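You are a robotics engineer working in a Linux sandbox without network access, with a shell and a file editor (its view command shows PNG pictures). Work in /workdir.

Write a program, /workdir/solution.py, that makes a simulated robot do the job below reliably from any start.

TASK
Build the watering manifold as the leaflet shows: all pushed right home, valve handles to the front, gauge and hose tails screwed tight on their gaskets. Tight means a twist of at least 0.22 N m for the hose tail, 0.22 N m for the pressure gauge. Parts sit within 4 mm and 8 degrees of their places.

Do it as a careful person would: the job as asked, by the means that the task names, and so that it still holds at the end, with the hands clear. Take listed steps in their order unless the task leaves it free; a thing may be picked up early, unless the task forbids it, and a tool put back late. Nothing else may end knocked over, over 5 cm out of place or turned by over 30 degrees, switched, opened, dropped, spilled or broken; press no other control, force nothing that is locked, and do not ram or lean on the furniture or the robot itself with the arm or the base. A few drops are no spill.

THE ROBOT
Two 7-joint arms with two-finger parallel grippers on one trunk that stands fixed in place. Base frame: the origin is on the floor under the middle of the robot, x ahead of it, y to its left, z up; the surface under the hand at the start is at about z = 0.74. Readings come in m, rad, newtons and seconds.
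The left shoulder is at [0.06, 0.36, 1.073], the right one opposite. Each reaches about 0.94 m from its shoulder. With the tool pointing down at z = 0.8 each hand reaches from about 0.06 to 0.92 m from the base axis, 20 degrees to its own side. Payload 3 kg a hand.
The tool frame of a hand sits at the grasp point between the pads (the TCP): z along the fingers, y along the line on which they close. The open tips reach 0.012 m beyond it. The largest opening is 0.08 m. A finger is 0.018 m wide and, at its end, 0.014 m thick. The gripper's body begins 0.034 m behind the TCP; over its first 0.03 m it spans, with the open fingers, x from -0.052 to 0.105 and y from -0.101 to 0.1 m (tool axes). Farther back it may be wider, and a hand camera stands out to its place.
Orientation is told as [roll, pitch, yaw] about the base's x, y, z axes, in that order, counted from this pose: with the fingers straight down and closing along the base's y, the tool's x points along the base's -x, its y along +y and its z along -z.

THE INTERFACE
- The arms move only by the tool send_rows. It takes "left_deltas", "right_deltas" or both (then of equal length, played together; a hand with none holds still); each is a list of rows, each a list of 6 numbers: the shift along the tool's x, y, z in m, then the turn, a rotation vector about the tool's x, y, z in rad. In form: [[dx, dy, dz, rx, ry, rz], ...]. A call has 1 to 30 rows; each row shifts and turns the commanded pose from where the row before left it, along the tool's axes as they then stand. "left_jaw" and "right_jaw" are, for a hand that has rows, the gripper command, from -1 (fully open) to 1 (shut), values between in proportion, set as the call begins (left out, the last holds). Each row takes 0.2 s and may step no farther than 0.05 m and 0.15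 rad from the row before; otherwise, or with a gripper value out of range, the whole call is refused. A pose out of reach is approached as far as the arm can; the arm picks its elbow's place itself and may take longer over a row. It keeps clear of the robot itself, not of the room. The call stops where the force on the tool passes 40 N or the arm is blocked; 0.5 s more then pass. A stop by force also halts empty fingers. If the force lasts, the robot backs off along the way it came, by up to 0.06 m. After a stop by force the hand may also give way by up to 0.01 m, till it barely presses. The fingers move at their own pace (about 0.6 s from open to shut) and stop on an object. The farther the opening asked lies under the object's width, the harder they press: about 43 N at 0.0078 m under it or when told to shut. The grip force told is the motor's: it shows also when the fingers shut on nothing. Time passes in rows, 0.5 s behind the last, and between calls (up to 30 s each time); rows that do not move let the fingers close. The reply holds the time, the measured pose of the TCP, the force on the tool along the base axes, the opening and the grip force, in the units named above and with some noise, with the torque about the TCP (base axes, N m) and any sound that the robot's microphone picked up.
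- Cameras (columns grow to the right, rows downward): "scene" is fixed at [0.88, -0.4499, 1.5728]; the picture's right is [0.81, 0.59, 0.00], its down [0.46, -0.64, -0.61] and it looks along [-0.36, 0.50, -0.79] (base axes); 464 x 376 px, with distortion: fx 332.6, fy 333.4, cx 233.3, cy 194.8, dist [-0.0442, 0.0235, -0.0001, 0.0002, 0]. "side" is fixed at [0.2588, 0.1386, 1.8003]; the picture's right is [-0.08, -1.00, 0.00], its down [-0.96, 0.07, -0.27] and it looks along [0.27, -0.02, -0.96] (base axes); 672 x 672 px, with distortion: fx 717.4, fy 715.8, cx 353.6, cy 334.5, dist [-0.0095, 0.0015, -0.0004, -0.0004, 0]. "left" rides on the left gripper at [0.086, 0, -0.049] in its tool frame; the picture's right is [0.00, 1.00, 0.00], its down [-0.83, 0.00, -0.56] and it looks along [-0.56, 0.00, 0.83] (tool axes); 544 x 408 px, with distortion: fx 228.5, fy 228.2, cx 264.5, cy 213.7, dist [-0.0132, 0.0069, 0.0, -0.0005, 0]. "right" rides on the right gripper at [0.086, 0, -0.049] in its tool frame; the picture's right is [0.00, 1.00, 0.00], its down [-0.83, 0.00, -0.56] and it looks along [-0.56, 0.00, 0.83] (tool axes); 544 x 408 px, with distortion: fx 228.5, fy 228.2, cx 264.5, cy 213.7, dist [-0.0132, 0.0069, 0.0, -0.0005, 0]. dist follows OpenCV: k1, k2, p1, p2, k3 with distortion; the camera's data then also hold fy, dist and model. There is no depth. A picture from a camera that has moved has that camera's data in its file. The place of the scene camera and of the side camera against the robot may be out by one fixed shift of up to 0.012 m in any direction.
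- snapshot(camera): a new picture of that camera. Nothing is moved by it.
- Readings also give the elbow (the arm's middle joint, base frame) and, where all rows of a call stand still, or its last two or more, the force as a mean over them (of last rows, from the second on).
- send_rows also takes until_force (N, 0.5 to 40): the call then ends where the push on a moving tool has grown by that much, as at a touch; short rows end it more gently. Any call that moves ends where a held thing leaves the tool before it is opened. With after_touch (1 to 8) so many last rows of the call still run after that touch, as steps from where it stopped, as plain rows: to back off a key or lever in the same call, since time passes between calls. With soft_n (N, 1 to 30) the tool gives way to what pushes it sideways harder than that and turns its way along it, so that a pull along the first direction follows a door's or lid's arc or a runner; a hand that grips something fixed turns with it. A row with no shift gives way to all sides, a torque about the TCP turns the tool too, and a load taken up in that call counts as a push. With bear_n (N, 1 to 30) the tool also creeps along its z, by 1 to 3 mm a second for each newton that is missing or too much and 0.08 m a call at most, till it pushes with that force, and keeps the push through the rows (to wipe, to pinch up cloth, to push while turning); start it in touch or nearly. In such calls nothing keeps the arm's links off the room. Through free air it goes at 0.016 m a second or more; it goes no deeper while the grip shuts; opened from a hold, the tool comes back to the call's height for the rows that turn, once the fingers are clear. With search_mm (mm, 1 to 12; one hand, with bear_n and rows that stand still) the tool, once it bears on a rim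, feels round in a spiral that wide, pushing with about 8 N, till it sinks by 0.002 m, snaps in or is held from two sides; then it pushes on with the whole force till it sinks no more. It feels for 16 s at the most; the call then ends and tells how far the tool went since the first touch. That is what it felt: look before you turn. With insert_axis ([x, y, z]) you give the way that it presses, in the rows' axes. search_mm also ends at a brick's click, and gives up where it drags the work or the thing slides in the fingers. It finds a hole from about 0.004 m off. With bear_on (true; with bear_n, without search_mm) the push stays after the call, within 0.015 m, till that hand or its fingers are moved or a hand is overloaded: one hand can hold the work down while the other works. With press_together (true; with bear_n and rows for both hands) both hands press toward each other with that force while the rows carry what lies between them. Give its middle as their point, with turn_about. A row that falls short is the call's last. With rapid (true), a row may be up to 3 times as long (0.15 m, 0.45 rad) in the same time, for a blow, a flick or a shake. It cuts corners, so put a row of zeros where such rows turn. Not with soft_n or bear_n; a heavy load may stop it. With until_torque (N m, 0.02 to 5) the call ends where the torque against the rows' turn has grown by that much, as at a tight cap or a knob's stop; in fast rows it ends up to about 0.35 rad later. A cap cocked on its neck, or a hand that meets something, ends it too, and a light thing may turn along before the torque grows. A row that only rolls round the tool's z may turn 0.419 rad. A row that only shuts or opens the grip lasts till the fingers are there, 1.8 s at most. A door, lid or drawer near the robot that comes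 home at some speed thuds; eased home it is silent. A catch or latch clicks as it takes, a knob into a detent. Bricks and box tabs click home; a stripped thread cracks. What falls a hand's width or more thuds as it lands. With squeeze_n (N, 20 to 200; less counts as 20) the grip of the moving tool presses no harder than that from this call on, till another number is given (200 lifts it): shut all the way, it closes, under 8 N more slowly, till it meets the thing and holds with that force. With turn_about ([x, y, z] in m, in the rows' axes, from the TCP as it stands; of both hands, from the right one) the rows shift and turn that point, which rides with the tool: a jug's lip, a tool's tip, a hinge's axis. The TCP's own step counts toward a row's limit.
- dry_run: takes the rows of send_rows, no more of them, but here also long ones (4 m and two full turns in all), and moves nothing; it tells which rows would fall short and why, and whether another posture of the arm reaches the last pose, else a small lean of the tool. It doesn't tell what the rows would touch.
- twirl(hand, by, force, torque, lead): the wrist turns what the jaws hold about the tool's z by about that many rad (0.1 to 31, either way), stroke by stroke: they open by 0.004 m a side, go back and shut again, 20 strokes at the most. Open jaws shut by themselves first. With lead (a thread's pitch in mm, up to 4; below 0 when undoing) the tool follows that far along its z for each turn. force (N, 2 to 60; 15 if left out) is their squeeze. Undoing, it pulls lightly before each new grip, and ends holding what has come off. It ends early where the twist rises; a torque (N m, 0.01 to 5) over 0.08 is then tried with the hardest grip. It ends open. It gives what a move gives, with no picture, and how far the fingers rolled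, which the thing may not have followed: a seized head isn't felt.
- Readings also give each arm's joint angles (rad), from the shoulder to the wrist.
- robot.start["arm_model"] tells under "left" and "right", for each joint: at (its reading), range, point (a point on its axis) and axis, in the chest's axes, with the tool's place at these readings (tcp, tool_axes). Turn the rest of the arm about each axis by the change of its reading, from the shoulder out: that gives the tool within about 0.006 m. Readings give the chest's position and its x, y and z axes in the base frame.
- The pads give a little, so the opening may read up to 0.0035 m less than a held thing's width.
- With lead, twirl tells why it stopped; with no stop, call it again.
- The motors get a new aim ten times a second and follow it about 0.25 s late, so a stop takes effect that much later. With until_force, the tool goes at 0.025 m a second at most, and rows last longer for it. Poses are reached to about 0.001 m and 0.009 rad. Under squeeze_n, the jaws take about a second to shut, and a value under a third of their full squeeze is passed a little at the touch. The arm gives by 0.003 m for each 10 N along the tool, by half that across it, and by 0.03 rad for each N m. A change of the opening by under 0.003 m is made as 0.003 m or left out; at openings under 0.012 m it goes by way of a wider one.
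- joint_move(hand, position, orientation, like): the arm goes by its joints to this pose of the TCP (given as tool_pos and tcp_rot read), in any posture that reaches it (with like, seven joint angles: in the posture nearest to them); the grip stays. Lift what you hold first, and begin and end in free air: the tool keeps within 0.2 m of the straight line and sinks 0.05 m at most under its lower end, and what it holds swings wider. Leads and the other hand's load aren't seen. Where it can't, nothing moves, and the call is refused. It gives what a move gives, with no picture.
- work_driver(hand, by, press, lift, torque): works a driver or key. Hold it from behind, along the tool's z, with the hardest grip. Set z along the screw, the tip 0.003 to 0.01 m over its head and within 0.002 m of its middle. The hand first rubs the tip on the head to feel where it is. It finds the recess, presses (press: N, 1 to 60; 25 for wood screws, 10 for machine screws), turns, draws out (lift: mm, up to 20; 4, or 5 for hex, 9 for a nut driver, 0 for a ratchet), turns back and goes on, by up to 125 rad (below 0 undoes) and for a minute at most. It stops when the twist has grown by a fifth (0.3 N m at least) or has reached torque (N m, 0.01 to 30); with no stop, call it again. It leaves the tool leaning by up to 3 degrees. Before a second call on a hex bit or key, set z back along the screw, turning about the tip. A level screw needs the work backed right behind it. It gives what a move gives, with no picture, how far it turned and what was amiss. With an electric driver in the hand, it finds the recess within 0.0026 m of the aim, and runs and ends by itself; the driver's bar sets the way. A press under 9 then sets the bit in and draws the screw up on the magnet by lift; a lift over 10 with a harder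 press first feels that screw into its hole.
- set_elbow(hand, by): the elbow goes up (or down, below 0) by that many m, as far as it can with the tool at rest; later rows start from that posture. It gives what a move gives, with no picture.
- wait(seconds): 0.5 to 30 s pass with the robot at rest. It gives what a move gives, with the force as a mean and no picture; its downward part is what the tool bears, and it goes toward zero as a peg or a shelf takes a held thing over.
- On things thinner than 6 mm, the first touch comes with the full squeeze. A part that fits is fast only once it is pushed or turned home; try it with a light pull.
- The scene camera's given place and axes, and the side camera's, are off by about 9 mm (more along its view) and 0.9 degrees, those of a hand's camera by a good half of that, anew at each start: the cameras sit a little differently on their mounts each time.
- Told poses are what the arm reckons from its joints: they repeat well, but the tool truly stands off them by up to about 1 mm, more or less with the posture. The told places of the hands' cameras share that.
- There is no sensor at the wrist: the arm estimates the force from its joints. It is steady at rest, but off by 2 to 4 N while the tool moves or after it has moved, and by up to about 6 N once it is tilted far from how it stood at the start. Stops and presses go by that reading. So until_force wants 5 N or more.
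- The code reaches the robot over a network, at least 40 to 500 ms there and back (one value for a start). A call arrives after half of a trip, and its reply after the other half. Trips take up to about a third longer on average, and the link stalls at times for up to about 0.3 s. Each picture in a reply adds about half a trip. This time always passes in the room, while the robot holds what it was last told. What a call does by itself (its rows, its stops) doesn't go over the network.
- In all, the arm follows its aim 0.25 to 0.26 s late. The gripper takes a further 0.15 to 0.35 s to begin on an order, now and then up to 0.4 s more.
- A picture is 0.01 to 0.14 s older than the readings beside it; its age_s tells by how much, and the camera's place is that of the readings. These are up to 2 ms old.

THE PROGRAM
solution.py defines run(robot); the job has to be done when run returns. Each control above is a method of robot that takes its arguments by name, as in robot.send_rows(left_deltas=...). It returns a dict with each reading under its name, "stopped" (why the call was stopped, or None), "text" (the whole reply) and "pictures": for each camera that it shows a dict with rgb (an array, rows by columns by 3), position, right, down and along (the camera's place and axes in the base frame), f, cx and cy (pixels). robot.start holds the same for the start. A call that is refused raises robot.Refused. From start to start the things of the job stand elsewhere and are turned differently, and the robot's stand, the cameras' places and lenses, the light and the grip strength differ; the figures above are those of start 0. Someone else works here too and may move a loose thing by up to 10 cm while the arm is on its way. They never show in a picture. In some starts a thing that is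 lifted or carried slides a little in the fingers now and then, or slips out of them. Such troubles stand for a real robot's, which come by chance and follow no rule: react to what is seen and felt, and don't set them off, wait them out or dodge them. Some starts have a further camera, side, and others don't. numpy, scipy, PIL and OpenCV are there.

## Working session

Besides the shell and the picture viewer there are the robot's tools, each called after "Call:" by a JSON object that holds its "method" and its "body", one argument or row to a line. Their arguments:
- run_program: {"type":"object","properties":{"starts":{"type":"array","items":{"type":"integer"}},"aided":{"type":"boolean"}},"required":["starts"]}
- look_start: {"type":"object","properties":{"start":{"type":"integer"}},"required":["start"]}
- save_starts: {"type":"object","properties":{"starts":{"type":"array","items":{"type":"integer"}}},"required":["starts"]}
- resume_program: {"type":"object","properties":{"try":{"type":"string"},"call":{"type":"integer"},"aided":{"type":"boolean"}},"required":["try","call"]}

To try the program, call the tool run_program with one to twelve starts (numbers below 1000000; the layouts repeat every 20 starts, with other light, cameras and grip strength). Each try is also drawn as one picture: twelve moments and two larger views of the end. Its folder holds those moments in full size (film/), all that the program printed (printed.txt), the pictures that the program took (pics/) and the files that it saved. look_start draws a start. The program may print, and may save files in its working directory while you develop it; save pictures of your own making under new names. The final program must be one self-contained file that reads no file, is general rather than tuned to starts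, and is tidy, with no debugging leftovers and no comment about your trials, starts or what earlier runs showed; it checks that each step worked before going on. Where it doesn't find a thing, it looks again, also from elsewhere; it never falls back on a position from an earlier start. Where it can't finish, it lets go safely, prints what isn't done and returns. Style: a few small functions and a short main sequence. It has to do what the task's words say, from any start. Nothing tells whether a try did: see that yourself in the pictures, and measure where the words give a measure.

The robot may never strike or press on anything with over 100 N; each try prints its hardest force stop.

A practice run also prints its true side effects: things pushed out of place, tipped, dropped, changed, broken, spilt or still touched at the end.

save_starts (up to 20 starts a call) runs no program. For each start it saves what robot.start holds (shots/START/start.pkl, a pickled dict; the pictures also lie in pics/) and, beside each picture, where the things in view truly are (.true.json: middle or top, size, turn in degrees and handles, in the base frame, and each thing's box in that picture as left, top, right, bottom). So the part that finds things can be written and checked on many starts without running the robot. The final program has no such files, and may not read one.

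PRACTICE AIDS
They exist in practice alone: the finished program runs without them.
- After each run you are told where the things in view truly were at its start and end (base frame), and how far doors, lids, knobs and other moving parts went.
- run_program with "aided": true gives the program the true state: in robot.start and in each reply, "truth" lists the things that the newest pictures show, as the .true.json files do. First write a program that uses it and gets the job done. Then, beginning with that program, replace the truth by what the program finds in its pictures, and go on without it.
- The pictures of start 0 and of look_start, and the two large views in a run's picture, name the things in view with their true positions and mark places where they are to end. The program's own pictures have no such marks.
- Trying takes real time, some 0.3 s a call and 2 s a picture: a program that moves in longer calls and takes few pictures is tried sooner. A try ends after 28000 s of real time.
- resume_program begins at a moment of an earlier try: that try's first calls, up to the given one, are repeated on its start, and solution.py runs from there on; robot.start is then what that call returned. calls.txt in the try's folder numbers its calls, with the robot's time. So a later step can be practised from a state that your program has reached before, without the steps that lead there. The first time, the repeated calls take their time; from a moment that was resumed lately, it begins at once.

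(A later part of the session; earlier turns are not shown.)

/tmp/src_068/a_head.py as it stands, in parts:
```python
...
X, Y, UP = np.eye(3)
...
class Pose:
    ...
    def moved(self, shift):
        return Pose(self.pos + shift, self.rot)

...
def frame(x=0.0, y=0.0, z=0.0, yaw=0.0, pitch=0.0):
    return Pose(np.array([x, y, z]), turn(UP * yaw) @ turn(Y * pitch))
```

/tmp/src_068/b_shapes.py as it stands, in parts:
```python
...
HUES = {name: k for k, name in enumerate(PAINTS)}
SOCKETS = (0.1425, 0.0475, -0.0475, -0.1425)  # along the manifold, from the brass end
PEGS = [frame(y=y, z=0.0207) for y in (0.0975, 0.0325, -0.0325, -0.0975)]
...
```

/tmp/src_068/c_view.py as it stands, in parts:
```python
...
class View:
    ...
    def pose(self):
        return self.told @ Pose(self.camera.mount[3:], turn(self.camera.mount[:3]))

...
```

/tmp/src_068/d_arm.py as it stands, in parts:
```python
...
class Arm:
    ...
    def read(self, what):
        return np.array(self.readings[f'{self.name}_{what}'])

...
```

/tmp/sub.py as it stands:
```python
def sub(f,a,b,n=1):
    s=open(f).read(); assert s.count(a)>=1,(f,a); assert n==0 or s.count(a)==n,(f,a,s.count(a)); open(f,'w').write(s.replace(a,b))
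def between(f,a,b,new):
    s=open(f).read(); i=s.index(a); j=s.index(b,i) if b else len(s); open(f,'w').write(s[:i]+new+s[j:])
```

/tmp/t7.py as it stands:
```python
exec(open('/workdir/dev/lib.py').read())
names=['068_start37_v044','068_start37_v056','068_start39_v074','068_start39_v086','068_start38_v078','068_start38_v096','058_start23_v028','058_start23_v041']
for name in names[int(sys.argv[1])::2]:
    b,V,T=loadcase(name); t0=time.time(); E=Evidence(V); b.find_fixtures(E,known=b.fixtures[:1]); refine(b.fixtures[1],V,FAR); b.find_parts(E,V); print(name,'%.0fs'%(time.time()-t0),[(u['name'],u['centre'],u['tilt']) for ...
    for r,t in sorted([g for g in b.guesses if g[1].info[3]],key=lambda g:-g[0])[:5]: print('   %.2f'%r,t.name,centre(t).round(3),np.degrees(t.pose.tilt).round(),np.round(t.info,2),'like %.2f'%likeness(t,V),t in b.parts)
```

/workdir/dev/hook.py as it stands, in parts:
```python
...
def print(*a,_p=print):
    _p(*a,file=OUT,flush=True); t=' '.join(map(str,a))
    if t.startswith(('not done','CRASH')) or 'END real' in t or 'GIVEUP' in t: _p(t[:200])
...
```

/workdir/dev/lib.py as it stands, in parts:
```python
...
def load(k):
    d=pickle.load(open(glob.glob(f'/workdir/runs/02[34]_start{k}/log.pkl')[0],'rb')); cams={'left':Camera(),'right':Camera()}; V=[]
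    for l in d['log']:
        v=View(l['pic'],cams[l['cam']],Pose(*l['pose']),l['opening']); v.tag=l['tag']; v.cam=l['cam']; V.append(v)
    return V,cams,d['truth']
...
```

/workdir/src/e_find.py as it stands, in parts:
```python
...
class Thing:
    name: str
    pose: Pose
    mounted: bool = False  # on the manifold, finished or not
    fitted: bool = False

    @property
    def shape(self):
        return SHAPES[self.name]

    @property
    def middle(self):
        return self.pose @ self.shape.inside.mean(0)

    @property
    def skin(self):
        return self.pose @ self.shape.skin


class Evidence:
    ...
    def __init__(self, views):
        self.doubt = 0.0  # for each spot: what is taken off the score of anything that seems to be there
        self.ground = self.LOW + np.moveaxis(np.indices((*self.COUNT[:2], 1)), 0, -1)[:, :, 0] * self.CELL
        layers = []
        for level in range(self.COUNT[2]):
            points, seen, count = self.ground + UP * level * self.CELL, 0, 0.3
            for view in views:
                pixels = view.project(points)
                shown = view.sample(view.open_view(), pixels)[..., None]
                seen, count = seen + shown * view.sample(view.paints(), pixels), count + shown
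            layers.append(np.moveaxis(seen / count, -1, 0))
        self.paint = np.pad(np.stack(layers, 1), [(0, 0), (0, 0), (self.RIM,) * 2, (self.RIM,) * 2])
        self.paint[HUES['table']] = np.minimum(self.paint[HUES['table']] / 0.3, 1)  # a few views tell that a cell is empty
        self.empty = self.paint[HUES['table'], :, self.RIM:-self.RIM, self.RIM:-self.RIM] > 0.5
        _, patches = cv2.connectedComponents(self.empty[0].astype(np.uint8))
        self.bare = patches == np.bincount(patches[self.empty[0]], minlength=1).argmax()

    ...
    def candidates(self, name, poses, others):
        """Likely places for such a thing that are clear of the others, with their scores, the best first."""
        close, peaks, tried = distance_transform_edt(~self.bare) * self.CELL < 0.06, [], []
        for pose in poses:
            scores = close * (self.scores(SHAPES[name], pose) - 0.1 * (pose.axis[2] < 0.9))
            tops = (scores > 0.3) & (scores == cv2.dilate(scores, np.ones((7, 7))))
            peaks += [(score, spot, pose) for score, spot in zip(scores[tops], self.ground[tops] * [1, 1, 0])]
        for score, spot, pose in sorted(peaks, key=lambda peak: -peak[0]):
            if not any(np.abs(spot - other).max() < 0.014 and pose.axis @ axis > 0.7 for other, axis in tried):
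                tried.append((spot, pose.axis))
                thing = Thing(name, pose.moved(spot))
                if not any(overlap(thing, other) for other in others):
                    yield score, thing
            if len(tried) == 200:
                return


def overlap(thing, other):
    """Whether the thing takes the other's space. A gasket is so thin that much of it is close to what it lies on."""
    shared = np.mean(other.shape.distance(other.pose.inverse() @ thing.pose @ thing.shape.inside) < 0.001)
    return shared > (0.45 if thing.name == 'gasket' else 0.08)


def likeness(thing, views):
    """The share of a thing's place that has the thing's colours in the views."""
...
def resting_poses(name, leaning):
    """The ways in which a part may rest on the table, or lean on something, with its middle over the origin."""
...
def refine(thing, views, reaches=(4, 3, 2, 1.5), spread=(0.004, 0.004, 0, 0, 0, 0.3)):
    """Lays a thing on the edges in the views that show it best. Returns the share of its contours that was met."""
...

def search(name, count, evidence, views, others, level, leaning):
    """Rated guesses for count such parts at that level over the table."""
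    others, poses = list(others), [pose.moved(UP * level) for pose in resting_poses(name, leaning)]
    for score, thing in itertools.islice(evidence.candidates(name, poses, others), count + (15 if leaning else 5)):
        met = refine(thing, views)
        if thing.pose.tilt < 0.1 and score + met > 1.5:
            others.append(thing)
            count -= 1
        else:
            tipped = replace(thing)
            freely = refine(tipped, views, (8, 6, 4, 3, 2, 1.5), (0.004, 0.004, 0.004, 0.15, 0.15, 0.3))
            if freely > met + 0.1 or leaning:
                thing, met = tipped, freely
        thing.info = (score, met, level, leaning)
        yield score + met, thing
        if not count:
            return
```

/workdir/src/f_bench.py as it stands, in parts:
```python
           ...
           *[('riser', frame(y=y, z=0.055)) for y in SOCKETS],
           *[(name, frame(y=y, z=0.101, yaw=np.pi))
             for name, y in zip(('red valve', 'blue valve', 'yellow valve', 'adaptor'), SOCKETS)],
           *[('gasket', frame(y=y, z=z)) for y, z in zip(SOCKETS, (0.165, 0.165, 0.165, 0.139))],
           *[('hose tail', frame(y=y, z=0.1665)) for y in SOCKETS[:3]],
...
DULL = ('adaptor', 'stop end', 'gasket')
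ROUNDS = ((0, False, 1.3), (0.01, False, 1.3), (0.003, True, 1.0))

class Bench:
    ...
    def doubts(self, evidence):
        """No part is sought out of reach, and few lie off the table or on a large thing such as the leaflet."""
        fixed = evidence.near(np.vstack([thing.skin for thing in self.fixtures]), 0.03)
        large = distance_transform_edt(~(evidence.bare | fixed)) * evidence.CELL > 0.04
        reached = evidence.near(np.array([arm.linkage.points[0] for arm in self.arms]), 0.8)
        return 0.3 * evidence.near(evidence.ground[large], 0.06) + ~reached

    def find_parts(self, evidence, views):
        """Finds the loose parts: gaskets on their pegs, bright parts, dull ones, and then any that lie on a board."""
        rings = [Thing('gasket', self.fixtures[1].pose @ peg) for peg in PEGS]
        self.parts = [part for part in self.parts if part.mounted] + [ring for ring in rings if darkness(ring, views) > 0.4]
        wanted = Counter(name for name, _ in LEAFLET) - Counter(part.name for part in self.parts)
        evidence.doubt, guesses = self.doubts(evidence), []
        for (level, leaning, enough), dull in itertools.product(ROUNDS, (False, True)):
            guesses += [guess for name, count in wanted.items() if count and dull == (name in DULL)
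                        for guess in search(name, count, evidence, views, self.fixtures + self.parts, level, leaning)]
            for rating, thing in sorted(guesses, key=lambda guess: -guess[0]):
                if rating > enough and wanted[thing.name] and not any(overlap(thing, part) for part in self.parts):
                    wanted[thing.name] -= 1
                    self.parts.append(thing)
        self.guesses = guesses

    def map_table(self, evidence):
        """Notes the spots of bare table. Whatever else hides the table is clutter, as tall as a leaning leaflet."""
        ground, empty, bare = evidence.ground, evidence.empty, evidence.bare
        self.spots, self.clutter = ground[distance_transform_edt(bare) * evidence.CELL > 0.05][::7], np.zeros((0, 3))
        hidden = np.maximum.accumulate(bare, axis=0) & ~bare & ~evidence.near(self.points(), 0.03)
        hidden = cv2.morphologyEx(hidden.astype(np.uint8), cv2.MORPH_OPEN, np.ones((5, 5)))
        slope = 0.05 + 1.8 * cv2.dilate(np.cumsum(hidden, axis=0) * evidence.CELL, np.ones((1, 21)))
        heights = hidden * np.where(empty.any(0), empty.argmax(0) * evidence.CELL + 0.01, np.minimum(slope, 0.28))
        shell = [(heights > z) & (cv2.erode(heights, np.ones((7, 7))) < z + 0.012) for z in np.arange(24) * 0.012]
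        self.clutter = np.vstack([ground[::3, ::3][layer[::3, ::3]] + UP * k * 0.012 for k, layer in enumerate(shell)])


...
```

```bash
cd /workdir; cat > /tmp/t9.py <<'P'
import pickle,numpy as np,collections
G=pickle.load(open('/tmp/g0.pkl','rb'))+pickle.load(open('/tmp/g1.pkl','rb'))
def q(x): return ' '.join('%.2f'%v for v in np.percentile(x,[0,2,10,50,90,98,100])) if len(x) else ''
for kind in ('riser','valve','adaptor','end','gasket','tail','gauge'):
    for lab in ('right','wrong','phantom','unknown'):
        g=[x for x in G if x['name'].endswith(kind) and x['lab']==lab and (lab!='right' or x['used']) and (lab!='unknown' or x['used'])]
        if g: print('%-8s %-8s %4d'%(kind,lab,len(g)),'| s+m',q([x['score']+x['met'] for x in g]),'| l+m-d',q([x['like']+x['met']-x['doubt'] for x in g]),'| m',q([x['met'] for x in g]))
for x in G:
    if x['used'] and (x['lab'] in('wrong','phantom') or x['like']+x['met']<1.3): print(x['case'],x['name'],x['lab'],x['tt'],int(x['tilt']),'s %.2f m %.2f l %.2f d %.1f v%d'%(x['score'],x['met'],x['like'],x['doubt'],x['views']),x['c'].round(3))
P
python /tmp/t9.py
```

```text
riser    right      68 | s+m 1.49 1.55 1.59 1.80 1.92 1.98 2.01 | l+m-d 1.37 1.40 1.44 1.60 1.73 1.79 1.82 | m 0.62 0.63 0.67 0.79 0.88 0.93 0.94
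riser    wrong      20 | s+m 0.61 0.63 0.77 0.87 1.03 1.17 1.24 | l+m-d 0.63 0.65 0.81 0.90 1.03 1.22 1.27 | m 0.09 0.10 0.13 0.20 0.32 0.40 0.42
riser    phantom    44 | s+m 0.53 0.65 0.77 0.91 1.05 1.13 1.15 | l+m-d -0.07 0.60 0.78 0.89 1.03 1.10 1.14 | m 0.01 0.12 0.16 0.23 0.33 0.39 0.39
valve    right      99 | s+m 1.32 1.33 1.53 1.65 1.75 1.81 1.84 | l+m-d 1.07 1.18 1.28 1.39 1.46 1.55 1.56 | m 0.51 0.60 0.66 0.72 0.79 0.82 0.83
valve    wrong      91 | s+m 0.47 0.54 0.55 0.61 0.87 0.97 1.03 | l+m-d 0.25 0.41 0.52 0.59 0.71 0.87 0.93 | m 0.14 0.15 0.16 0.19 0.27 0.47 0.52
valve    phantom    46 | s+m 0.57 0.60 0.64 0.98 1.42 1.44 1.44 | l+m-d 0.43 0.47 0.51 0.84 1.07 1.14 1.16 | m 0.17 0.18 0.22 0.48 0.75 0.78 0.79
valve    unknown     3 | s+m 1.72 1.72 1.72 1.74 1.78 1.78 1.79 | l+m-d 1.40 1.40 1.41 1.47 1.48 1.48 1.48 | m 0.75 0.75 0.76 0.77 0.81 0.82 0.82
adaptor  right      40 | s+m 1.42 1.43 1.51 1.65 1.74 1.76 1.76 | l+m-d 1.18 1.21 1.24 1.33 1.41 1.43 1.43 | m 0.55 0.60 0.64 0.69 0.72 0.73 0.74
adaptor  wrong      38 | s+m 0.62 0.67 0.77 0.96 1.16 1.25 1.30 | l+m-d 0.68 0.72 0.84 0.96 1.06 1.15 1.20 | m 0.19 0.20 0.24 0.27 0.37 0.41 0.47
adaptor  phantom    42 | s+m 0.51 0.52 0.54 0.63 0.78 1.16 1.26 | l+m-d 0.41 0.42 0.45 0.66 0.78 0.87 0.95 | m 0.17 0.18 0.20 0.28 0.32 0.33 0.34
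adaptor  unknown     3 | s+m 1.59 1.59 1.60 1.62 1.66 1.67 1.67 | l+m-d 1.28 1.28 1.29 1.31 1.33 1.33 1.33 | m 0.58 0.58 0.58 0.59 0.65 0.67 0.67
end      right       3 | s+m 1.45 1.46 1.50 1.71 1.72 1.72 1.72 | l+m-d 1.39 1.39 1.41 1.50 1.50 1.50 1.50 | m 0.73 0.73 0.73 0.74 0.76 0.77 0.77
end      wrong      15 | s+m 0.58 0.59 0.72 1.07 1.20 1.22 1.22 | l+m-d 0.62 0.64 0.76 1.04 1.11 1.14 1.15 | m 0.20 0.21 0.26 0.48 0.55 0.57 0.57
end      phantom     8 | s+m 0.97 0.97 0.99 1.02 1.14 1.15 1.15 | l+m-d 0.96 0.96 0.97 1.01 1.02 1.03 1.03 | m 0.32 0.32 0.33 0.35 0.39 0.39 0.39
gasket   right       8 | s+m 1.32 1.32 1.32 1.39 1.45 1.47 1.48 | l+m-d 1.53 1.53 1.53 1.58 1.70 1.72 1.73 | m 0.72 0.73 0.74 0.79 0.82 0.84 0.84
gasket   wrong      42 | s+m 0.65 0.68 0.74 0.91 1.11 1.24 1.32 | l+m-d 0.68 0.68 0.74 1.01 1.33 1.39 1.56 | m 0.27 0.28 0.36 0.46 0.57 0.69 0.69
gasket   phantom   228 | s+m 0.53 0.58 0.66 0.78 0.93 1.09 1.17 | l+m-d -0.18 0.39 0.47 0.60 0.80 1.17 1.39 | m 0.18 0.22 0.26 0.34 0.44 0.50 0.57
gasket   unknown     1 | s+m 1.42 1.42 1.42 1.42 1.42 1.42 1.42 | l+m-d 1.67 1.67 1.67 1.67 1.67 1.67 1.67 | m 0.81 0.81 0.81 0.81 0.81 0.81 0.81
tail     right     217 | s+m 1.33 1.47 1.50 1.59 1.67 1.71 1.75 | l+m-d 1.09 1.15 1.21 1.41 1.53 1.58 1.62 | m 0.54 0.56 0.61 0.66 0.72 0.75 0.77
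tail     wrong     361 | s+m 0.60 0.74 0.89 1.07 1.25 1.31 1.33 | l+m-d 0.61 0.68 0.80 0.93 1.01 1.08 1.11 | m 0.20 0.23 0.26 0.30 0.35 0.38 0.42
tail     phantom     1 | s+m 0.69 0.69 0.69 0.69 0.69 0.69 0.69 | l+m-d 0.33 0.33 0.33 0.33 0.33 0.33 0.33 | m 0.33 0.33 0.33 0.33 0.33 0.33 0.33
tail     unknown    14 | s+m 1.55 1.55 1.56 1.59 1.69 1.70 1.71 | l+m-d 1.22 1.22 1.25 1.46 1.54 1.56 1.56 | m 0.62 0.62 0.62 0.66 0.71 0.73 0.73
gauge    unknown    81 | s+m 1.30 1.31 1.33 1.40 1.46 1.49 1.57 | l+m-d 0.89 0.91 0.92 0.99 1.09 1.20 1.33 | m 0.55 0.56 0.57 0.63 0.73 0.77 0.83
043_start11_v028 gauge unknown -1 0 s 0.78 m 0.61 l 0.34 d 0.0 v6 [ 0.546 -0.24   0.762]
043_start11_v066 red valve right 0 0 s 0.87 m 0.63 l 0.64 d 0.0 v6 [0.713 0.335 0.778]
043_start11_v066 gauge unknown -1 0 s 0.78 m 0.62 l 0.36 d 0.0 v6 [ 0.546 -0.24   0.762]
043_start11_v096 gauge unknown -1 0 s 0.78 m 0.63 l 0.35 d 0.0 v6 [ 0.546 -0.24   0.762]
043_start11_v136 gauge unknown -1 0 s 0.79 m 0.60 l 0.34 d 0.0 v6 [ 0.546 -0.24   0.762]
043_start11_v225 yellow valve right 90 89 s 0.65 m 0.68 l 0.49 d 0.0 v7 [0.36  0.263 0.771]
043_start11_v225 gauge unknown -1 0 s 0.78 m 0.62 l 0.35 d 0.0 v6 [ 0.546 -0.24   0.762]
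043_start11_v253 gauge unknown -1 0 s 0.79 m 0.61 l 0.34 d 0.0 v6 [ 0.546 -0.24   0.762]
043_start11_v286 yellow valve right 90 89 s 0.63 m 0.72 l 0.49 d 0.0 v7 [0.36  0.263 0.771]
043_start11_v286 gauge unknown -1 0 s 0.79 m 0.63 l 0.35 d 0.0 v6 [ 0.546 -0.24   0.762]
043_start11_v382 gauge unknown -1 0 s 0.79 m 0.61 l 0.34 d 0.0 v6 [ 0.546 -0.24   0.762]
043_start11_v412 yellow valve right 90 89 s 0.63 m 0.71 l 0.50 d 0.0 v7 [0.36  0.263 0.771]
043_start1_v051 hose tail right 0 0 s 0.83 m 0.55 l 0.57 d 0.0 v6 [0.467 0.116 0.761]
043_start1_v051 adaptor right 0 0 s 1.00 m 0.55 l 0.69 d 0.0 v6 [ 0.572 -0.051  0.765]
043_start1_v097 hose tail unknown -1 0 s 0.91 m 0.65 l 0.59 d 0.0 v8 [0.464 0.116 0.761]
043_start1_v148 hose tail right 0 0 s 0.91 m 0.62 l 0.59 d 0.0 v9 [0.464 0.116 0.761]
043_start1_v213 hose tail right 0 0 s 0.92 m 0.62 l 0.59 d 0.0 v7 [0.464 0.116 0.761]
043_start1_v213 gauge unknown -1 0 s 0.70 m 0.61 l 0.33 d 0.0 v7 [ 0.417 -0.072  0.762]
043_start1_v241 hose tail right 0 0 s 0.85 m 0.54 l 0.55 d 0.0 v6 [0.467 0.116 0.761]
043_start1_v241 gauge unknown -1 0 s 0.75 m 0.57 l 0.36 d 0.0 v7 [ 0.418 -0.072  0.762]
043_start4_v034 hose tail right 0 0 s 0.94 m 0.66 l 0.61 d 0.0 v9 [0.449 0.064 0.761]
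043_start4_v034 gauge unknown -1 0 s 0.76 m 0.68 l 0.37 d 0.0 v7 [ 0.469 -0.168  0.762]
043_start4_v072 red valve right 0 0 s 0.89 m 0.68 l 0.62 d 0.0 v5 [0.714 0.266 0.778]
043_start4_v072 blue valve right 0 0 s 0.94 m 0.62 l 0.66 d 0.0 v4 [0.688 0.376 0.778]
043_start4_v072 gauge unknown -1 0 s 0.77 m 0.68 l 0.38 d 0.0 v7 [ 0.469 -0.168  0.762]
043_start4_v123 hose tail right 0 0 s 0.96 m 0.66 l 0.64 d 0.0 v7 [0.449 0.064 0.761]
043_start4_v123 gauge unknown -1 0 s 0.76 m 0.61 l 0.36 d 0.0 v4 [ 0.469 -0.168  0.762]
043_start4_v148 hose tail right 0 0 s 0.95 m 0.64 l 0.61 d 0.0 v9 [0.449 0.064 0.761]
043_start4_v148 gauge unknown -1 0 s 0.77 m 0.70 l 0.37 d 0.0 v7 [ 0.469 -0.168  0.762]
043_start4_v175 gauge unknown -1 0 s 0.77 m 0.67 l 0.38 d 0.0 v7 [ 0.469 -0.168  0.762]
043_start4_v318 hose tail unknown -1 0 s 0.93 m 0.66 l 0.61 d 0.0 v9 [0.449 0.064 0.761]
043_start4_v318 gauge unknown -1 0 s 0.76 m 0.69 l 0.37 d 0.0 v7 [ 0.469 -0.168  0.762]
043_start8_v042 hose tail right 0 0 s 0.80 m 0.74 l 0.45 d 0.0 v7 [0.268 0.155 0.761]
043_start8_v042 gauge unknown -1 0 s 0.74 m 0.74 l 0.37 d 0.0 v6 [ 0.372 -0.315  0.762]
043_start8_v081 hose tail right 0 0 s 0.82 m 0.77 l 0.46 d 0.0 v5 [0.269 0.156 0.761]
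043_start8_v081 gauge unknown -1 0 s 0.73 m 0.74 l 0.36 d 0.0 v5 [ 0.372 -0.315  0.762]
043_start8_v113 hose tail right 0 0 s 0.86 m 0.70 l 0.50 d 0.0 v6 [0.269 0.155 0.761]
043_start8_v113 gauge unknown -1 0 s 0.74 m 0.70 l 0.36 d 0.0 v5 [ 0.372 -0.315  0.762]
043_start8_v113 adaptor right 0 0 s 0.88 m 0.67 l 0.60 d 0.0 v8 [ 0.425 -0.015  0.765]
043_start8_v159 hose tail right 0 0 s 0.83 m 0.75 l 0.47 d 0.0 v7 [0.265 0.135 0.761]
043_start8_v159 gauge unknown -1 0 s 0.68 m 0.64 l 0.35 d 0.0 v6 [ 0.372 -0.316  0.762]
043_start8_v193 hose tail right 0 0 s 0.83 m 0.75 l 0.48 d 0.0 v4 [0.265 0.135 0.761]
043_start8_v193 gauge unknown -1 0 s 0.73 m 0.71 l 0.36 d 0.0 v5 [ 0.371 -0.316  0.762]
043_start8_v233 gauge unknown -1 0 s 0.75 m 0.69 l 0.36 d 0.0 v5 [ 0.372 -0.316  0.762]
043_start8_v263 gauge unknown -1 0 s 0.75 m 0.76 l 0.37 d 0.0 v6 [ 0.372 -0.316  0.762]
043_start8_v338 hose tail right 0 0 s 0.81 m 0.70 l 0.46 d 0.0 v5 [ 0.286 -0.026  0.761]
043_start8_v338 gauge unknown -1 0 s 0.74 m 0.70 l 0.37 d 0.0 v6 [ 0.371 -0.316  0.762]
043_start8_v375 gauge unknown -1 0 s 0.67 m 0.73 l 0.34 d 0.0 v6 [ 0.36  -0.098  0.762]
047_start22_v054 red valve right 0 0 s 0.85 m 0.51 l 0.56 d 0.0 v6 [0.582 0.194 0.778]
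047_start22_v054 hose tail right 0 0 s 0.94 m 0.70 l 0.60 d 0.0 v6 [ 0.341 -0.258  0.761]
047_start22_v054 hose tail right 0 0 s 0.86 m 0.65 l 0.52 d 0.0 v6 [ 0.35  -0.08   0.761]
047_start22_v054 gauge unknown -1 0 s 0.78 m 0.57 l 0.38 d 0.0 v6 [0.332 0.044 0.762]
047_start22_v101 hose tail right 0 0 s 0.91 m 0.63 l 0.59 d 0.0 v6 [ 0.35  -0.08   0.761]
047_start22_v101 gauge unknown -1 0 s 0.76 m 0.62 l 0.35 d 0.0 v5 [0.333 0.044 0.762]
047_start22_v152 gauge unknown -1 0 s 0.78 m 0.63 l 0.38 d 0.0 v8 [0.333 0.044 0.762]
047_start26_v083 hose tail right 0 0 s 0.91 m 0.62 l 0.58 d 0.0 v6 [ 0.372 -0.01   0.761]
047_start26_v083 gauge unknown -1 0 s 0.80 m 0.58 l 0.39 d 0.0 v7 [0.388 0.088 0.762]
058_start23_v028 hose tail right 0 0 s 0.95 m 0.66 l 0.62 d 0.0 v9 [ 0.463 -0.018  0.761]
058_start23_v028 gauge unknown -1 0 s 0.75 m 0.55 l 0.34 d 0.0 v7 [ 0.468 -0.248  0.762]
058_start25_v076 hose tail right 0 0 s 0.83 m 0.71 l 0.51 d 0.0 v5 [ 0.295 -0.128  0.761]
058_start25_v076 gauge unknown -1 0 s 0.77 m 0.65 l 0.37 d 0.0 v5 [ 0.398 -0.319  0.762]
058_start27_v050 hose tail right 0 0 s 0.96 m 0.66 l 0.60 d 0.0 v7 [ 0.39  -0.038  0.761]
058_start27_v050 gauge unknown -1 0 s 0.75 m 0.60 l 0.35 d 0.0 v5 [ 0.402 -0.301  0.762]
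058_start27_v050 adaptor right 0 0 s 0.91 m 0.68 l 0.58 d 0.0 v5 [0.318 0.063 0.765]
064_start47_v092 hose tail right 0 0 s 0.90 m 0.71 l 0.56 d 0.0 v7 [ 0.394 -0.077  0.761]
064_start47_v092 gauge unknown -1 0 s 0.75 m 0.59 l 0.37 d 0.0 v6 [ 0.402 -0.302  0.762]
067_start34_v040 hose tail right 0 0 s 0.92 m 0.70 l 0.56 d 0.0 v6 [ 0.357 -0.011  0.761]
067_start34_v040 gauge unknown -1 179 s 0.59 m 0.83 l 0.40 d 0.0 v6 [ 0.604 -0.325  0.762]
067_start36_v073 hose tail right 0 0 s 0.95 m 0.62 l 0.63 d 0.0 v7 [0.443 0.123 0.761]
067_start36_v073 hose tail right 0 0 s 0.94 m 0.63 l 0.63 d 0.0 v7 [0.414 0.046 0.761]
067_start36_v073 gauge unknown -1 0 s 0.79 m 0.64 l 0.39 d 0.0 v5 [ 0.511 -0.072  0.762]
068_start37_v056 hose tail right 0 0 s 0.88 m 0.67 l 0.53 d 0.0 v7 [ 0.332 -0.147  0.761]
068_start37_v056 hose tail right 0 0 s 0.87 m 0.65 l 0.55 d 0.0 v6 [ 0.327 -0.053  0.761]
068_start37_v056 gauge unknown -1 0 s 0.78 m 0.68 l 0.38 d 0.0 v4 [ 0.651 -0.207  0.762]
068_start38_v078 hose tail right 0 0 s 0.93 m 0.62 l 0.59 d 0.0 v7 [ 0.349 -0.023  0.761]
068_start38_v078 hose tail right 0 0 s 0.87 m 0.61 l 0.53 d 0.0 v7 [ 0.329 -0.096  0.761]
068_start38_v078 gauge unknown -1 0 s 0.77 m 0.57 l 0.34 d 0.0 v5 [ 0.514 -0.344  0.762]
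068_start38_v107 hose tail right 0 0 s 0.98 m 0.64 l 0.63 d 0.0 v6 [ 0.349 -0.023  0.761]
068_start38_v107 hose tail right 0 0 s 0.93 m 0.68 l 0.61 d 0.0 v6 [ 0.328 -0.095  0.761]
068_start38_v107 gauge unknown -1 0 s 0.77 m 0.57 l 0.33 d 0.0 v6 [ 0.514 -0.344  0.762]
068_start39_v054 red valve right 0 0 s 0.89 m 0.71 l 0.58 d 0.0 v6 [0.548 0.454 0.778]
068_start39_v054 hose tail right 0 0 s 0.95 m 0.66 l 0.63 d 0.0 v7 [0.436 0.01  0.761]
068_start39_v054 hose tail right 0 0 s 0.88 m 0.72 l 0.56 d 0.0 v7 [0.291 0.104 0.761]
068_start39_v054 gauge unknown -1 0 s 0.76 m 0.62 l 0.39 d 0.0 v7 [ 0.427 -0.094  0.762]
068_start39_v054 adaptor right 0 0 s 0.78 m 0.65 l 0.53 d 0.0 v7 [ 0.298 -0.096  0.765]
068_start39_v086 hose tail right 0 0 s 0.93 m 0.65 l 0.56 d 0.0 v8 [0.436 0.01  0.761]
068_start39_v086 gauge unknown -1 0 s 0.75 m 0.58 l 0.37 d 0.0 v7 [ 0.427 -0.094  0.762]
068_start39_v086 adaptor right 0 0 s 0.81 m 0.72 l 0.52 d 0.0 v5 [ 0.298 -0.095  0.765]
043_start11_v046 gauge unknown -1 0 s 0.79 m 0.61 l 0.35 d 0.0 v6 [ 0.546 -0.24   0.762]
043_start11_v078 gauge unknown -1 0 s 0.79 m 0.65 l 0.34 d 0.0 v6 [ 0.546 -0.24   0.762]
043_start11_v124 yellow valve right 90 89 s 0.63 m 0.70 l 0.50 d 0.0 v7 [0.36  0.263 0.771]
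043_start11_v124 gauge unknown -1 0 s 0.79 m 0.63 l 0.36 d 0.0 v6 [ 0.546 -0.24   0.762]
043_start11_v212 gauge unknown -1 0 s 0.78 m 0.59 l 0.34 d 0.0 v6 [ 0.546 -0.24   0.762]
043_start11_v237 yellow valve right 90 89 s 0.63 m 0.70 l 0.50 d 0.0 v7 [0.36  0.263 0.771]
043_start11_v237 gauge unknown -1 0 s 0.79 m 0.64 l 0.36 d 0.0 v6 [ 0.546 -0.24   0.762]
043_start11_v269 gauge unknown -1 0 s 0.78 m 0.62 l 0.35 d 0.0 v6 [ 0.546 -0.24   0.762]
043_start11_v300 gauge unknown -1 0 s 0.79 m 0.58 l 0.34 d 0.0 v6 [ 0.546 -0.24   0.762]
043_start11_v397 yellow valve right 90 89 s 0.63 m 0.70 l 0.49 d 0.0 v6 [0.36  0.262 0.771]
043_start1_v033 hose tail right 0 0 s 0.91 m 0.65 l 0.58 d 0.0 v8 [0.464 0.116 0.761]
043_start1_v033 gauge unknown -1 0 s 0.71 m 0.62 l 0.29 d 0.0 v7 [0.453 0.199 0.762]
043_start1_v085 hose tail unknown -1 0 s 0.93 m 0.63 l 0.59 d 0.0 v7 [0.464 0.116 0.761]
043_start1_v085 adaptor unknown -1 0 s 1.01 m 0.58 l 0.70 d 0.0 v5 [ 0.572 -0.051  0.765]
043_start1_v136 hose tail right 0 0 s 0.93 m 0.63 l 0.61 d 0.0 v7 [0.464 0.116 0.761]
043_start1_v201 hose tail right 0 0 s 0.86 m 0.56 l 0.55 d 0.0 v5 [0.467 0.116 0.761]
043_start1_v201 gauge unknown -1 0 s 0.75 m 0.60 l 0.36 d 0.0 v7 [ 0.418 -0.072  0.762]
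043_start1_v225 hose tail right 0 0 s 0.91 m 0.62 l 0.57 d 0.0 v8 [0.464 0.116 0.761]
043_start1_v263 hose tail right 0 0 s 0.83 m 0.73 l 0.53 d 0.0 v7 [0.435 0.275 0.761]
043_start1_v297 gauge unknown -1 0 s 0.73 m 0.57 l 0.35 d 0.0 v7 [ 0.418 -0.072  0.762]
043_start4_v052 hose tail right 0 0 s 0.95 m 0.66 l 0.63 d 0.0 v7 [0.449 0.064 0.761]
043_start4_v052 gauge unknown -1 0 s 0.76 m 0.65 l 0.36 d 0.0 v4 [ 0.469 -0.168  0.762]
043_start4_v100 hose tail unknown -1 0 s 0.94 m 0.64 l 0.61 d 0.0 v9 [0.449 0.064 0.761]
043_start4_v100 gauge unknown -1 0 s 0.77 m 0.68 l 0.37 d 0.0 v7 [ 0.469 -0.168  0.762]
043_start4_v136 gauge unknown -1 0 s 0.77 m 0.68 l 0.38 d 0.0 v7 [ 0.469 -0.168  0.762]
043_start4_v162 hose tail right 0 0 s 0.96 m 0.63 l 0.64 d 0.0 v7 [0.449 0.064 0.761]
043_start4_v162 gauge unknown -1 0 s 0.78 m 0.61 l 0.37 d 0.0 v4 [ 0.469 -0.168  0.762]
043_start4_v162 gasket wrong 0 59 s 0.64 m 0.68 l 0.87 d 0.0 v6 [0.525 0.228 0.765]
043_start4_v186 hose tail right 0 0 s 0.95 m 0.64 l 0.62 d 0.0 v9 [0.449 0.064 0.761]
043_start4_v186 gauge unknown -1 0 s 0.78 m 0.68 l 0.37 d 0.0 v7 [ 0.469 -0.168  0.762]
043_start8_v026 hose tail right 0 0 s 0.82 m 0.76 l 0.46 d 0.0 v5 [0.269 0.155 0.761]
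043_start8_v026 gauge unknown -1 0 s 0.73 m 0.71 l 0.36 d 0.0 v5 [ 0.372 -0.315  0.762]
043_start8_v059 hose tail right 0 0 s 0.87 m 0.71 l 0.51 d 0.0 v6 [0.269 0.156 0.761]
043_start8_v059 gauge unknown -1 0 s 0.74 m 0.71 l 0.36 d 0.0 v5 [ 0.372 -0.315  0.762]
043_start8_v059 adaptor right 0 0 s 0.89 m 0.68 l 0.61 d 0.0 v8 [ 0.425 -0.016  0.765]
043_start8_v095 hose tail right 0 0 s 0.80 m 0.72 l 0.45 d 0.0 v7 [0.269 0.155 0.761]
043_start8_v095 gauge unknown -1 0 s 0.74 m 0.72 l 0.37 d 0.0 v6 [ 0.372 -0.315  0.762]
043_start8_v095 adaptor right 0 0 s 0.92 m 0.67 l 0.62 d 0.0 v7 [ 0.425 -0.015  0.765]
043_start8_v139 hose tail right 0 0 s 0.83 m 0.74 l 0.49 d 0.0 v4 [0.265 0.136 0.761]
043_start8_v139 gauge unknown -1 0 s 0.72 m 0.75 l 0.36 d 0.0 v5 [ 0.372 -0.315  0.762]
043_start8_v173 hose tail right 0 0 s 0.89 m 0.71 l 0.52 d 0.0 v5 [0.265 0.135 0.761]
043_start8_v173 gauge unknown -1 0 s 0.67 m 0.66 l 0.34 d 0.0 v5 [ 0.371 -0.316  0.762]
043_start8_v207 hose tail right 0 0 s 0.83 m 0.73 l 0.47 d 0.0 v7 [0.264 0.135 0.761]
043_start8_v207 gauge unknown -1 0 s 0.75 m 0.71 l 0.37 d 0.0 v6 [ 0.371 -0.316  0.762]
043_start8_v251 gauge unknown -1 0 s 0.74 m 0.73 l 0.36 d 0.0 v5 [ 0.371 -0.316  0.762]
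043_start8_v323 gauge unknown -1 0 s 0.73 m 0.75 l 0.36 d 0.0 v5 [ 0.371 -0.316  0.762]
043_start8_v356 gauge unknown -1 180 s 0.58 m 0.78 l 0.39 d 0.0 v7 [ 0.508 -0.111  0.762]
047_start22_v030 yellow valve right 0 0 s 0.96 m 0.65 l 0.65 d 0.0 v7 [0.44  0.224 0.778]
047_start22_v030 hose tail right 0 0 s 0.96 m 0.70 l 0.60 d 0.0 v6 [ 0.341 -0.258  0.761]
047_start22_v030 hose tail right 0 0 s 0.90 m 0.64 l 0.58 d 0.0 v6 [ 0.35  -0.08   0.761]
047_start22_v030 gauge unknown -1 0 s 0.75 m 0.61 l 0.34 d 0.0 v5 [0.333 0.044 0.762]
047_start22_v069 red valve right 0 0 s 0.86 m 0.66 l 0.61 d 0.0 v6 [0.579 0.191 0.778]
047_start22_v069 hose tail right 0 0 s 0.88 m 0.63 l 0.55 d 0.0 v8 [ 0.35  -0.08   0.761]
047_start22_v069 gauge unknown -1 0 s 0.78 m 0.65 l 0.38 d 0.0 v9 [0.333 0.044 0.762]
047_start22_v138 gauge unknown -1 0 s 0.77 m 0.58 l 0.38 d 0.0 v6 [0.333 0.044 0.762]
047_start26_v066 hose tail right 0 0 s 1.01 m 0.62 l 0.66 d 0.0 v6 [ 0.453 -0.262  0.761]
047_start26_v066 hose tail right 0 0 s 0.95 m 0.55 l 0.60 d 0.0 v7 [ 0.372 -0.009  0.761]
047_start26_v066 gauge unknown -1 0 s 0.77 m 0.57 l 0.37 d 0.0 v7 [0.389 0.088 0.762]
047_start26_v094 hose tail right 0 0 s 0.90 m 0.62 l 0.55 d 0.0 v9 [ 0.372 -0.01   0.761]
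047_start26_v094 gauge unknown -1 0 s 0.79 m 0.58 l 0.39 d 0.0 v7 [0.388 0.087 0.762]
058_start23_v041 hose tail right 0 0 s 0.90 m 0.70 l 0.58 d 0.0 v7 [ 0.463 -0.018  0.761]
058_start23_v041 gauge unknown -1 0 s 0.79 m 0.58 l 0.37 d 0.0 v7 [ 0.468 -0.248  0.762]
058_start23_v041 adaptor right 0 0 s 0.96 m 0.66 l 0.64 d 0.0 v5 [0.495 0.093 0.765]
058_start25_v096 hose tail right 0 0 s 0.82 m 0.68 l 0.46 d 0.0 v5 [ 0.267 -0.043  0.761]
058_start25_v096 gauge unknown -1 0 s 0.76 m 0.61 l 0.39 d 0.0 v6 [ 0.398 -0.319  0.762]
058_start27_v062 hose tail right 0 0 s 0.93 m 0.70 l 0.57 d 0.0 v7 [ 0.39  -0.038  0.761]
058_start27_v062 hose tail right 0 0 s 0.92 m 0.65 l 0.57 d 0.0 v7 [ 0.396 -0.151  0.761]
058_start27_v062 gauge unknown -1 0 s 0.77 m 0.56 l 0.38 d 0.0 v6 [ 0.401 -0.301  0.762]
064_start47_v028 hose tail right 0 0 s 0.91 m 0.62 l 0.57 d 0.0 v8 [ 0.391 -0.04   0.761]
064_start47_v028 hose tail right 0 0 s 0.83 m 0.67 l 0.51 d 0.0 v7 [ 0.397 -0.154  0.761]
064_start47_v028 gauge unknown -1 0 s 0.75 m 0.60 l 0.35 d 0.0 v5 [ 0.402 -0.303  0.762]
067_start34_v025 hose tail right 0 0 s 0.95 m 0.69 l 0.60 d 0.0 v6 [ 0.356 -0.011  0.761]
067_start34_v025 gauge unknown -1 0 s 0.69 m 0.64 l 0.27 d 0.0 v6 [ 0.507 -0.3    0.762]
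067_start36_v057 hose tail right 0 0 s 0.98 m 0.61 l 0.64 d 0.0 v8 [0.443 0.123 0.761]
067_start36_v057 hose tail right 0 0 s 0.96 m 0.63 l 0.64 d 0.0 v8 [0.414 0.047 0.761]
067_start36_v057 gauge unknown -1 0 s 0.79 m 0.64 l 0.37 d 0.0 v9 [ 0.512 -0.072  0.762]
067_start36_v057 adaptor right 0 0 s 0.96 m 0.66 l 0.64 d 0.0 v7 [ 0.395 -0.165  0.765]
068_start37_v044 hose tail right 0 0 s 0.92 m 0.64 l 0.57 d 0.0 v5 [ 0.332 -0.146  0.761]
068_start37_v044 hose tail right 0 0 s 0.86 m 0.63 l 0.56 d 0.0 v6 [ 0.327 -0.052  0.761]
068_start37_v044 gauge unknown -1 0 s 0.77 m 0.66 l 0.37 d 0.0 v7 [ 0.651 -0.207  0.762]
068_start38_v046 yellow valve right 0 0 s 0.96 m 0.61 l 0.66 d 0.0 v6 [0.367 0.237 0.778]
068_start38_v046 hose tail right 0 0 s 0.97 m 0.65 l 0.62 d 0.0 v6 [ 0.349 -0.023  0.761]
068_start38_v046 hose tail right 0 0 s 0.94 m 0.66 l 0.61 d 0.0 v6 [ 0.329 -0.096  0.761]
068_start38_v046 gauge unknown -1 0 s 0.77 m 0.57 l 0.34 d 0.0 v6 [ 0.514 -0.344  0.762]
068_start38_v096 hose tail right 0 0 s 0.94 m 0.63 l 0.59 d 0.0 v7 [ 0.329 -0.096  0.761]
068_start38_v096 hose tail right 0 0 s 0.93 m 0.62 l 0.55 d 0.0 v8 [ 0.349 -0.023  0.761]
068_start38_v096 gauge unknown -1 0 s 0.76 m 0.59 l 0.33 d 0.0 v5 [ 0.514 -0.344  0.762]
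068_start39_v042 hose tail right 0 0 s 0.94 m 0.65 l 0.58 d 0.0 v8 [0.436 0.01  0.761]
068_start39_v042 hose tail right 0 0 s 0.91 m 0.64 l 0.60 d 0.0 v5 [0.291 0.105 0.761]
068_start39_v042 gauge unknown -1 0 s 0.75 m 0.59 l 0.37 d 0.0 v7 [ 0.427 -0.094  0.762]
068_start39_v042 adaptor right 0 0 s 0.80 m 0.71 l 0.51 d 0.0 v5 [ 0.298 -0.096  0.765]
068_start39_v074 hose tail right 0 0 s 0.94 m 0.60 l 0.60 d 0.0 v9 [0.437 0.01  0.761]
068_start39_v074 hose tail right 0 0 s 0.90 m 0.64 l 0.58 d 0.0 v7 [0.291 0.104 0.761]
068_start39_v074 gauge unknown -1 0 s 0.71 m 0.60 l 0.37 d 0.0 v7 [ 0.427 -0.094  0.762]
068_start39_v074 adaptor right 0 0 s 0.81 m 0.70 l 0.54 d 0.0 v7 [ 0.298 -0.096  0.765]
```

```bash
cd /workdir; python - <<'P'
exec(open('/tmp/sub.py').read())
sub('src/e_find.py','''        self.doubt = 0.0  # for each spot: what is taken off the score of anything that seems to be there
''','')
sub('src/e_find.py','''            layers.append(np.moveaxis(seen / count, -1, 0))
''','''            layers.append(np.moveaxis(seen / count, -1, 0))
        self.doubt = 0.3 * (count[..., 0] < 3)  # for each spot: what is taken off the score of anything that seems to be there
''')
sub('src/e_find.py',"pose.axis @ axis > 0.7 for","pose.axis @ axis > 0.85 for")
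between('src/e_find.py','def search(',None,'''def search(name, count, evidence, views, others, level, leaning):
    """Rated guesses for count such parts at that level over the table."""
    others, poses = list(others), [pose.moved(UP * level) for pose in resting_poses(name, leaning)]
    for rank, (score, thing) in enumerate(itertools.islice(evidence.candidates(name, poses, others), 50 if leaning else count + 6)):
        met = 0 if leaning else refine(thing, views)
        if thing.pose.tilt < 0.1 and score + 2 * met > 2:
            others.append(thing)
            count -= 1
        else:
            tipped = replace(thing)
            freely = refine(tipped, views, (8, 6, 4, 3, 2, 1.5), (0.004, 0.004, 0.004, 0.15, 0.15, 0.3))
            if freely > met + 0.1:
                thing, met = tipped, freely
        thing.info = (score, met, rank, leaning)
        yield score + 2 * met, thing
        if not count:
            return
''')
sub('src/f_bench.py',"ROUNDS = ((0, False, 1.3), (0.01, False, 1.3), (0.003, True, 1.0))","ROUNDS = ((0, False, 1.8), (0.01, False, 1.8), (0.003, True, 1.5))")
sub('src/f_bench.py',"evidence.doubt, guesses = self.doubts(evidence), []","evidence.doubt, guesses = np.maximum(evidence.doubt, self.doubts(evidence)), []")
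P
sed -i 's/\[:5\]: print/[:3]: print/; s/g for g in b.guesses if g\[1\].info\[3\]/g for g in b.guesses if g[1].name==[u["name"] for u in T if u["tilt"]>20 and u["name"]!="hose tail"][0]/' /tmp/t7.py
export OMP_NUM_THREADS=1 OPENBLAS_NUM_THREADS=1; python /tmp/t7.py 0 > /tmp/o0 2>&1 & python /tmp/t7.py 1 > /tmp/o1 2>&1; wait; cat /tmp/o0 /tmp/o1
```

```text
068_start37_v044 24s [('red valve', [0.745, 0.164, 0.767], 90)]
   2.21 red valve [0.647 0.399 0.778] 0.0 [0.65 0.78 1.   0.  ] like 0.27 False
   1.99 red valve [0.511 0.335 0.778] 0.0 [0.65 0.67 0.   0.  ] like 0.35 False
   1.78 red valve [0.746 0.164 0.767] 90.0 [0.43 0.67 0.   1.  ] like 0.83 True
068_start39_v074 47s [('red valve', [0.71, 0.322, 0.773], 136)]
   2.17 red valve [0.437 0.391 0.778] 0.0 [0.68 0.75 0.   0.  ] like 0.32 False
   1.63 red valve [0.709 0.323 0.773] 135.0 [ 0.31  0.66 18.    1.  ] like 0.78 True
   1.21 red valve [0.704 0.322 0.777] 26.0 [0.44 0.39 3.   1.  ] like 0.78 False
068_start38_v078 24s [('gasket', [0.517, -0.532, 0.758], 90)]
   1.94 gasket [ 0.517 -0.532  0.757] 89.0 [ 0.3   0.82 33.    1.  ] like 0.76 True
   1.40 gasket [0.348 0.691 0.755] 56.0 [ 0.36  0.52 16.    1.  ] like 0.43 False
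   1.38 gasket [0.34  0.702 0.767] 90.0 [0.35 0.52 3.   0.  ] like 0.80 False
058_start23_v028 16s [('stop end', [0.663, -0.177, 0.758], 150)]
   1.54 stop end [0.496 0.093 0.754] 0.0 [0.76 0.39 0.   0.  ] like 0.63 False
   1.52 stop end [ 0.666 -0.18   0.748] 71.0 [0.66 0.43 3.   0.  ] like 0.46 True
   1.47 stop end [0.493 0.093 0.756] 90.0 [0.69 0.39 1.   0.  ] like 0.64 False
068_start37_v056 23s [('red valve', [0.745, 0.164, 0.767], 90)]
   2.17 red valve [0.647 0.399 0.778] 0.0 [0.69 0.74 0.   0.  ] like 0.32 False
   1.72 red valve [0.745 0.164 0.767] 90.0 [0.38 0.67 1.   1.  ] like 0.83 True
   1.53 red valve [0.746 0.165 0.767] 84.0 [0.39 0.57 0.   1.  ] like 0.80 False
068_start39_v086 37s [('red valve', [0.71, 0.322, 0.773], 136)]
   2.20 red valve [0.292 0.401 0.778] 0.0 [0.68 0.76 0.   0.  ] like 0.40 False
   1.29 red valve [0.709 0.323 0.774] 56.0 [ 0.38  0.45 13.    1.  ] like 0.78 False
   1.27 red valve [0.704 0.324 0.774] 152.0 [ 0.32  0.47 23.    1.  ] like 0.81 False
068_start38_v096 24s [('gasket', [0.517, -0.532, 0.758], 90)]
   1.21 gasket [ 0.353 -0.031  0.762] 112.0 [0.45 0.38 0.   1.  ] like 0.25 False
   1.19 gasket [ 0.335 -0.087  0.764] 113.0 [0.42 0.39 3.   1.  ] like 0.20 False
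   1.17 gasket [ 0.326 -0.089  0.76 ] 41.0 [0.41 0.38 5.   1.  ] like 0.17 False
058_start23_v041 17s [('stop end', [0.663, -0.177, 0.758], 150)]
   1.78 stop end [ 0.665 -0.181  0.752] 105.0 [0.66 0.56 3.   0.  ] like 0.59 True
   1.75 stop end [ 0.665 -0.18   0.75 ] 70.0 [0.6  0.57 5.   0.  ] like 0.48 False
   1.66 stop end [ 0.665 -0.179  0.75 ] 29.0 [0.61 0.52 4.   0.  ] like 0.53 False
```

```bash
cd /workdir; python - <<'P'
exec(open('/tmp/sub.py').read())
sub('src/e_find.py',"tops = (scores > 0.3) &","tops = (scores > 0.2) &")
sub('src/e_find.py','''    fitted: bool = False
''','''    fitted: bool = False
    sure: bool = True  # of how it lies
''')
sub('src/e_find.py','''        yield score + 2 * met, thing
''','''        if 'valve' not in name or max(VALVES, key=lambda valve: likeness(Thing(valve, thing.pose), views)) == name:
            yield score + 2 * met, thing
''')
sub('src/b_shapes.py',"SOCKETS = (","VALVES = ('red valve', 'blue valve', 'yellow valve')\nSOCKETS = (")
sub('src/f_bench.py','''           *[(name, frame(y=y, z=0.101, yaw=np.pi))
             for name, y in zip(('red valve', 'blue valve', 'yellow valve', 'adaptor'), SOCKETS)],
''','''           *[(name, frame(y=y, z=0.101, yaw=np.pi)) for name, y in zip((*VALVES, 'adaptor'), SOCKETS)],
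''')
between('src/f_bench.py','        for (level, leaning, enough), dull','    def map_table','''        for (level, leaning), dull in itertools.product(((0, False), (0.01, False), (0.003, True)), (False, True)):
            names = [name for name, count in wanted.items() if count and dull == (name in DULL)]
            for name in names:
                guesses += search(name, wanted[name], evidence, views, self.fixtures + self.parts, level, leaning)
            for rating, thing in sorted(guesses, key=lambda guess: -guess[0]):
                thing.sure = rating > SURE
                likely = thing.sure or (leaning and rating > LIKELY and thing.name in names)
                if likely and wanted[thing.name] and not any(overlap(thing, part) for part in self.parts):
                    wanted[thing.name] -= 1
                    self.parts.append(thing)
        self.guesses = guesses

''')
sub('src/f_bench.py',"ROUNDS = ((0, False, 1.8), (0.01, False, 1.8), (0.003, True, 1.5))","SURE, LIKELY = 1.8, 1.5  # ratings of a guess")
sub('src/f_bench.py','gaskets on their pegs, bright parts, dull ones, and then any that lie on a board."""','gaskets on their pegs, then parts on the table, on a board or leaning, bright ones first."""')
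P
export OMP_NUM_THREADS=1 OPENBLAS_NUM_THREADS=1; python /tmp/t7.py 0 > /tmp/o0 2>&1 & python /tmp/t7.py 1 > /tmp/o1 2>&1; wait; cat /tmp/o0 /tmp/o1
```

```text
068_start37_v044 27s [('red valve', [0.745, 0.164, 0.767], 90)]
   1.78 red valve [0.746 0.164 0.767] 90.0 [0.43 0.67 0.   1.  ] like 0.83 True
   1.73 red valve [0.745 0.164 0.767] 90.0 [0.4  0.67 2.   1.  ] like 0.83 False
   1.59 red valve [0.746 0.165 0.767] 83.0 [0.41 0.59 1.   1.  ] like 0.82 False
068_start39_v074 53s [('red valve', [0.71, 0.322, 0.773], 136)]
   1.63 red valve [0.709 0.323 0.773] 135.0 [ 0.31  0.66 18.    1.  ] like 0.78 True
   1.21 red valve [0.704 0.322 0.777] 26.0 [0.44 0.39 3.   1.  ] like 0.78 False
   1.21 red valve [0.709 0.323 0.774] 70.0 [0.38 0.41 8.   1.  ] like 0.75 False
068_start38_v078 33s [('gasket', [0.517, -0.532, 0.758], 90)]
   1.94 gasket [ 0.517 -0.532  0.757] 89.0 [ 0.3   0.82 33.    1.  ] like 0.76 True
   1.92 gasket [ 0.517 -0.532  0.757] 89.0 [ 0.28  0.82 49.    1.  ] like 0.76 False
   1.67 gasket [0.441 0.009 0.762] 12.0 [ 0.28  0.69 44.    1.  ] like 0.62 False
058_start23_v028 27s [('stop end', [0.663, -0.177, 0.758], 150)]
   1.75 stop end [ 0.663 -0.177  0.758] 147.0 [0.57 0.59 6.   1.  ] like 0.63 True
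   1.73 stop end [ 0.663 -0.177  0.758] 147.0 [ 0.55  0.59 10.    1.  ] like 0.60 False
   1.54 stop end [0.496 0.093 0.754] 0.0 [0.76 0.39 0.   0.  ] like 0.63 False
068_start37_v056 28s [('red valve', [0.745, 0.164, 0.767], 90)]
   1.72 red valve [0.745 0.164 0.767] 90.0 [0.38 0.67 1.   1.  ] like 0.83 True
   1.53 red valve [0.746 0.165 0.767] 84.0 [0.39 0.57 0.   1.  ] like 0.80 False
   1.19 red valve [0.742 0.166 0.769] 104.0 [0.33 0.43 3.   1.  ] like 0.76 False
068_start39_v086 57s [('red valve', [0.71, 0.322, 0.773], 136)]
   1.29 red valve [0.709 0.323 0.774] 56.0 [ 0.38  0.45 13.    1.  ] like 0.78 False
   1.27 red valve [0.704 0.324 0.774] 152.0 [ 0.32  0.47 23.    1.  ] like 0.81 False
   1.27 red valve [0.709 0.324 0.774] 72.0 [0.33 0.47 5.   0.  ] like 0.76 False
068_start38_v096 27s [('gasket', [0.517, -0.532, 0.758], 90)]
   2.01 gasket [ 0.517 -0.532  0.757] 89.0 [ 0.26  0.88 45.    1.  ] like 0.72 True
   2.00 gasket [ 0.517 -0.532  0.757] 91.0 [ 0.24  0.88 49.    1.  ] like 0.67 False
   1.21 gasket [ 0.353 -0.031  0.762] 112.0 [0.45 0.38 0.   1.  ] like 0.25 False
058_start23_v041 22s [('stop end', [0.663, -0.177, 0.758], 150)]
   1.78 stop end [ 0.665 -0.181  0.752] 105.0 [0.66 0.56 3.   0.  ] like 0.59 True
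   1.75 stop end [ 0.665 -0.18   0.75 ] 70.0 [0.6  0.57 5.   0.  ] like 0.48 False
   1.74 stop end [ 0.665 -0.181  0.753] 105.0 [0.64 0.55 1.   1.  ] like 0.59 False
```

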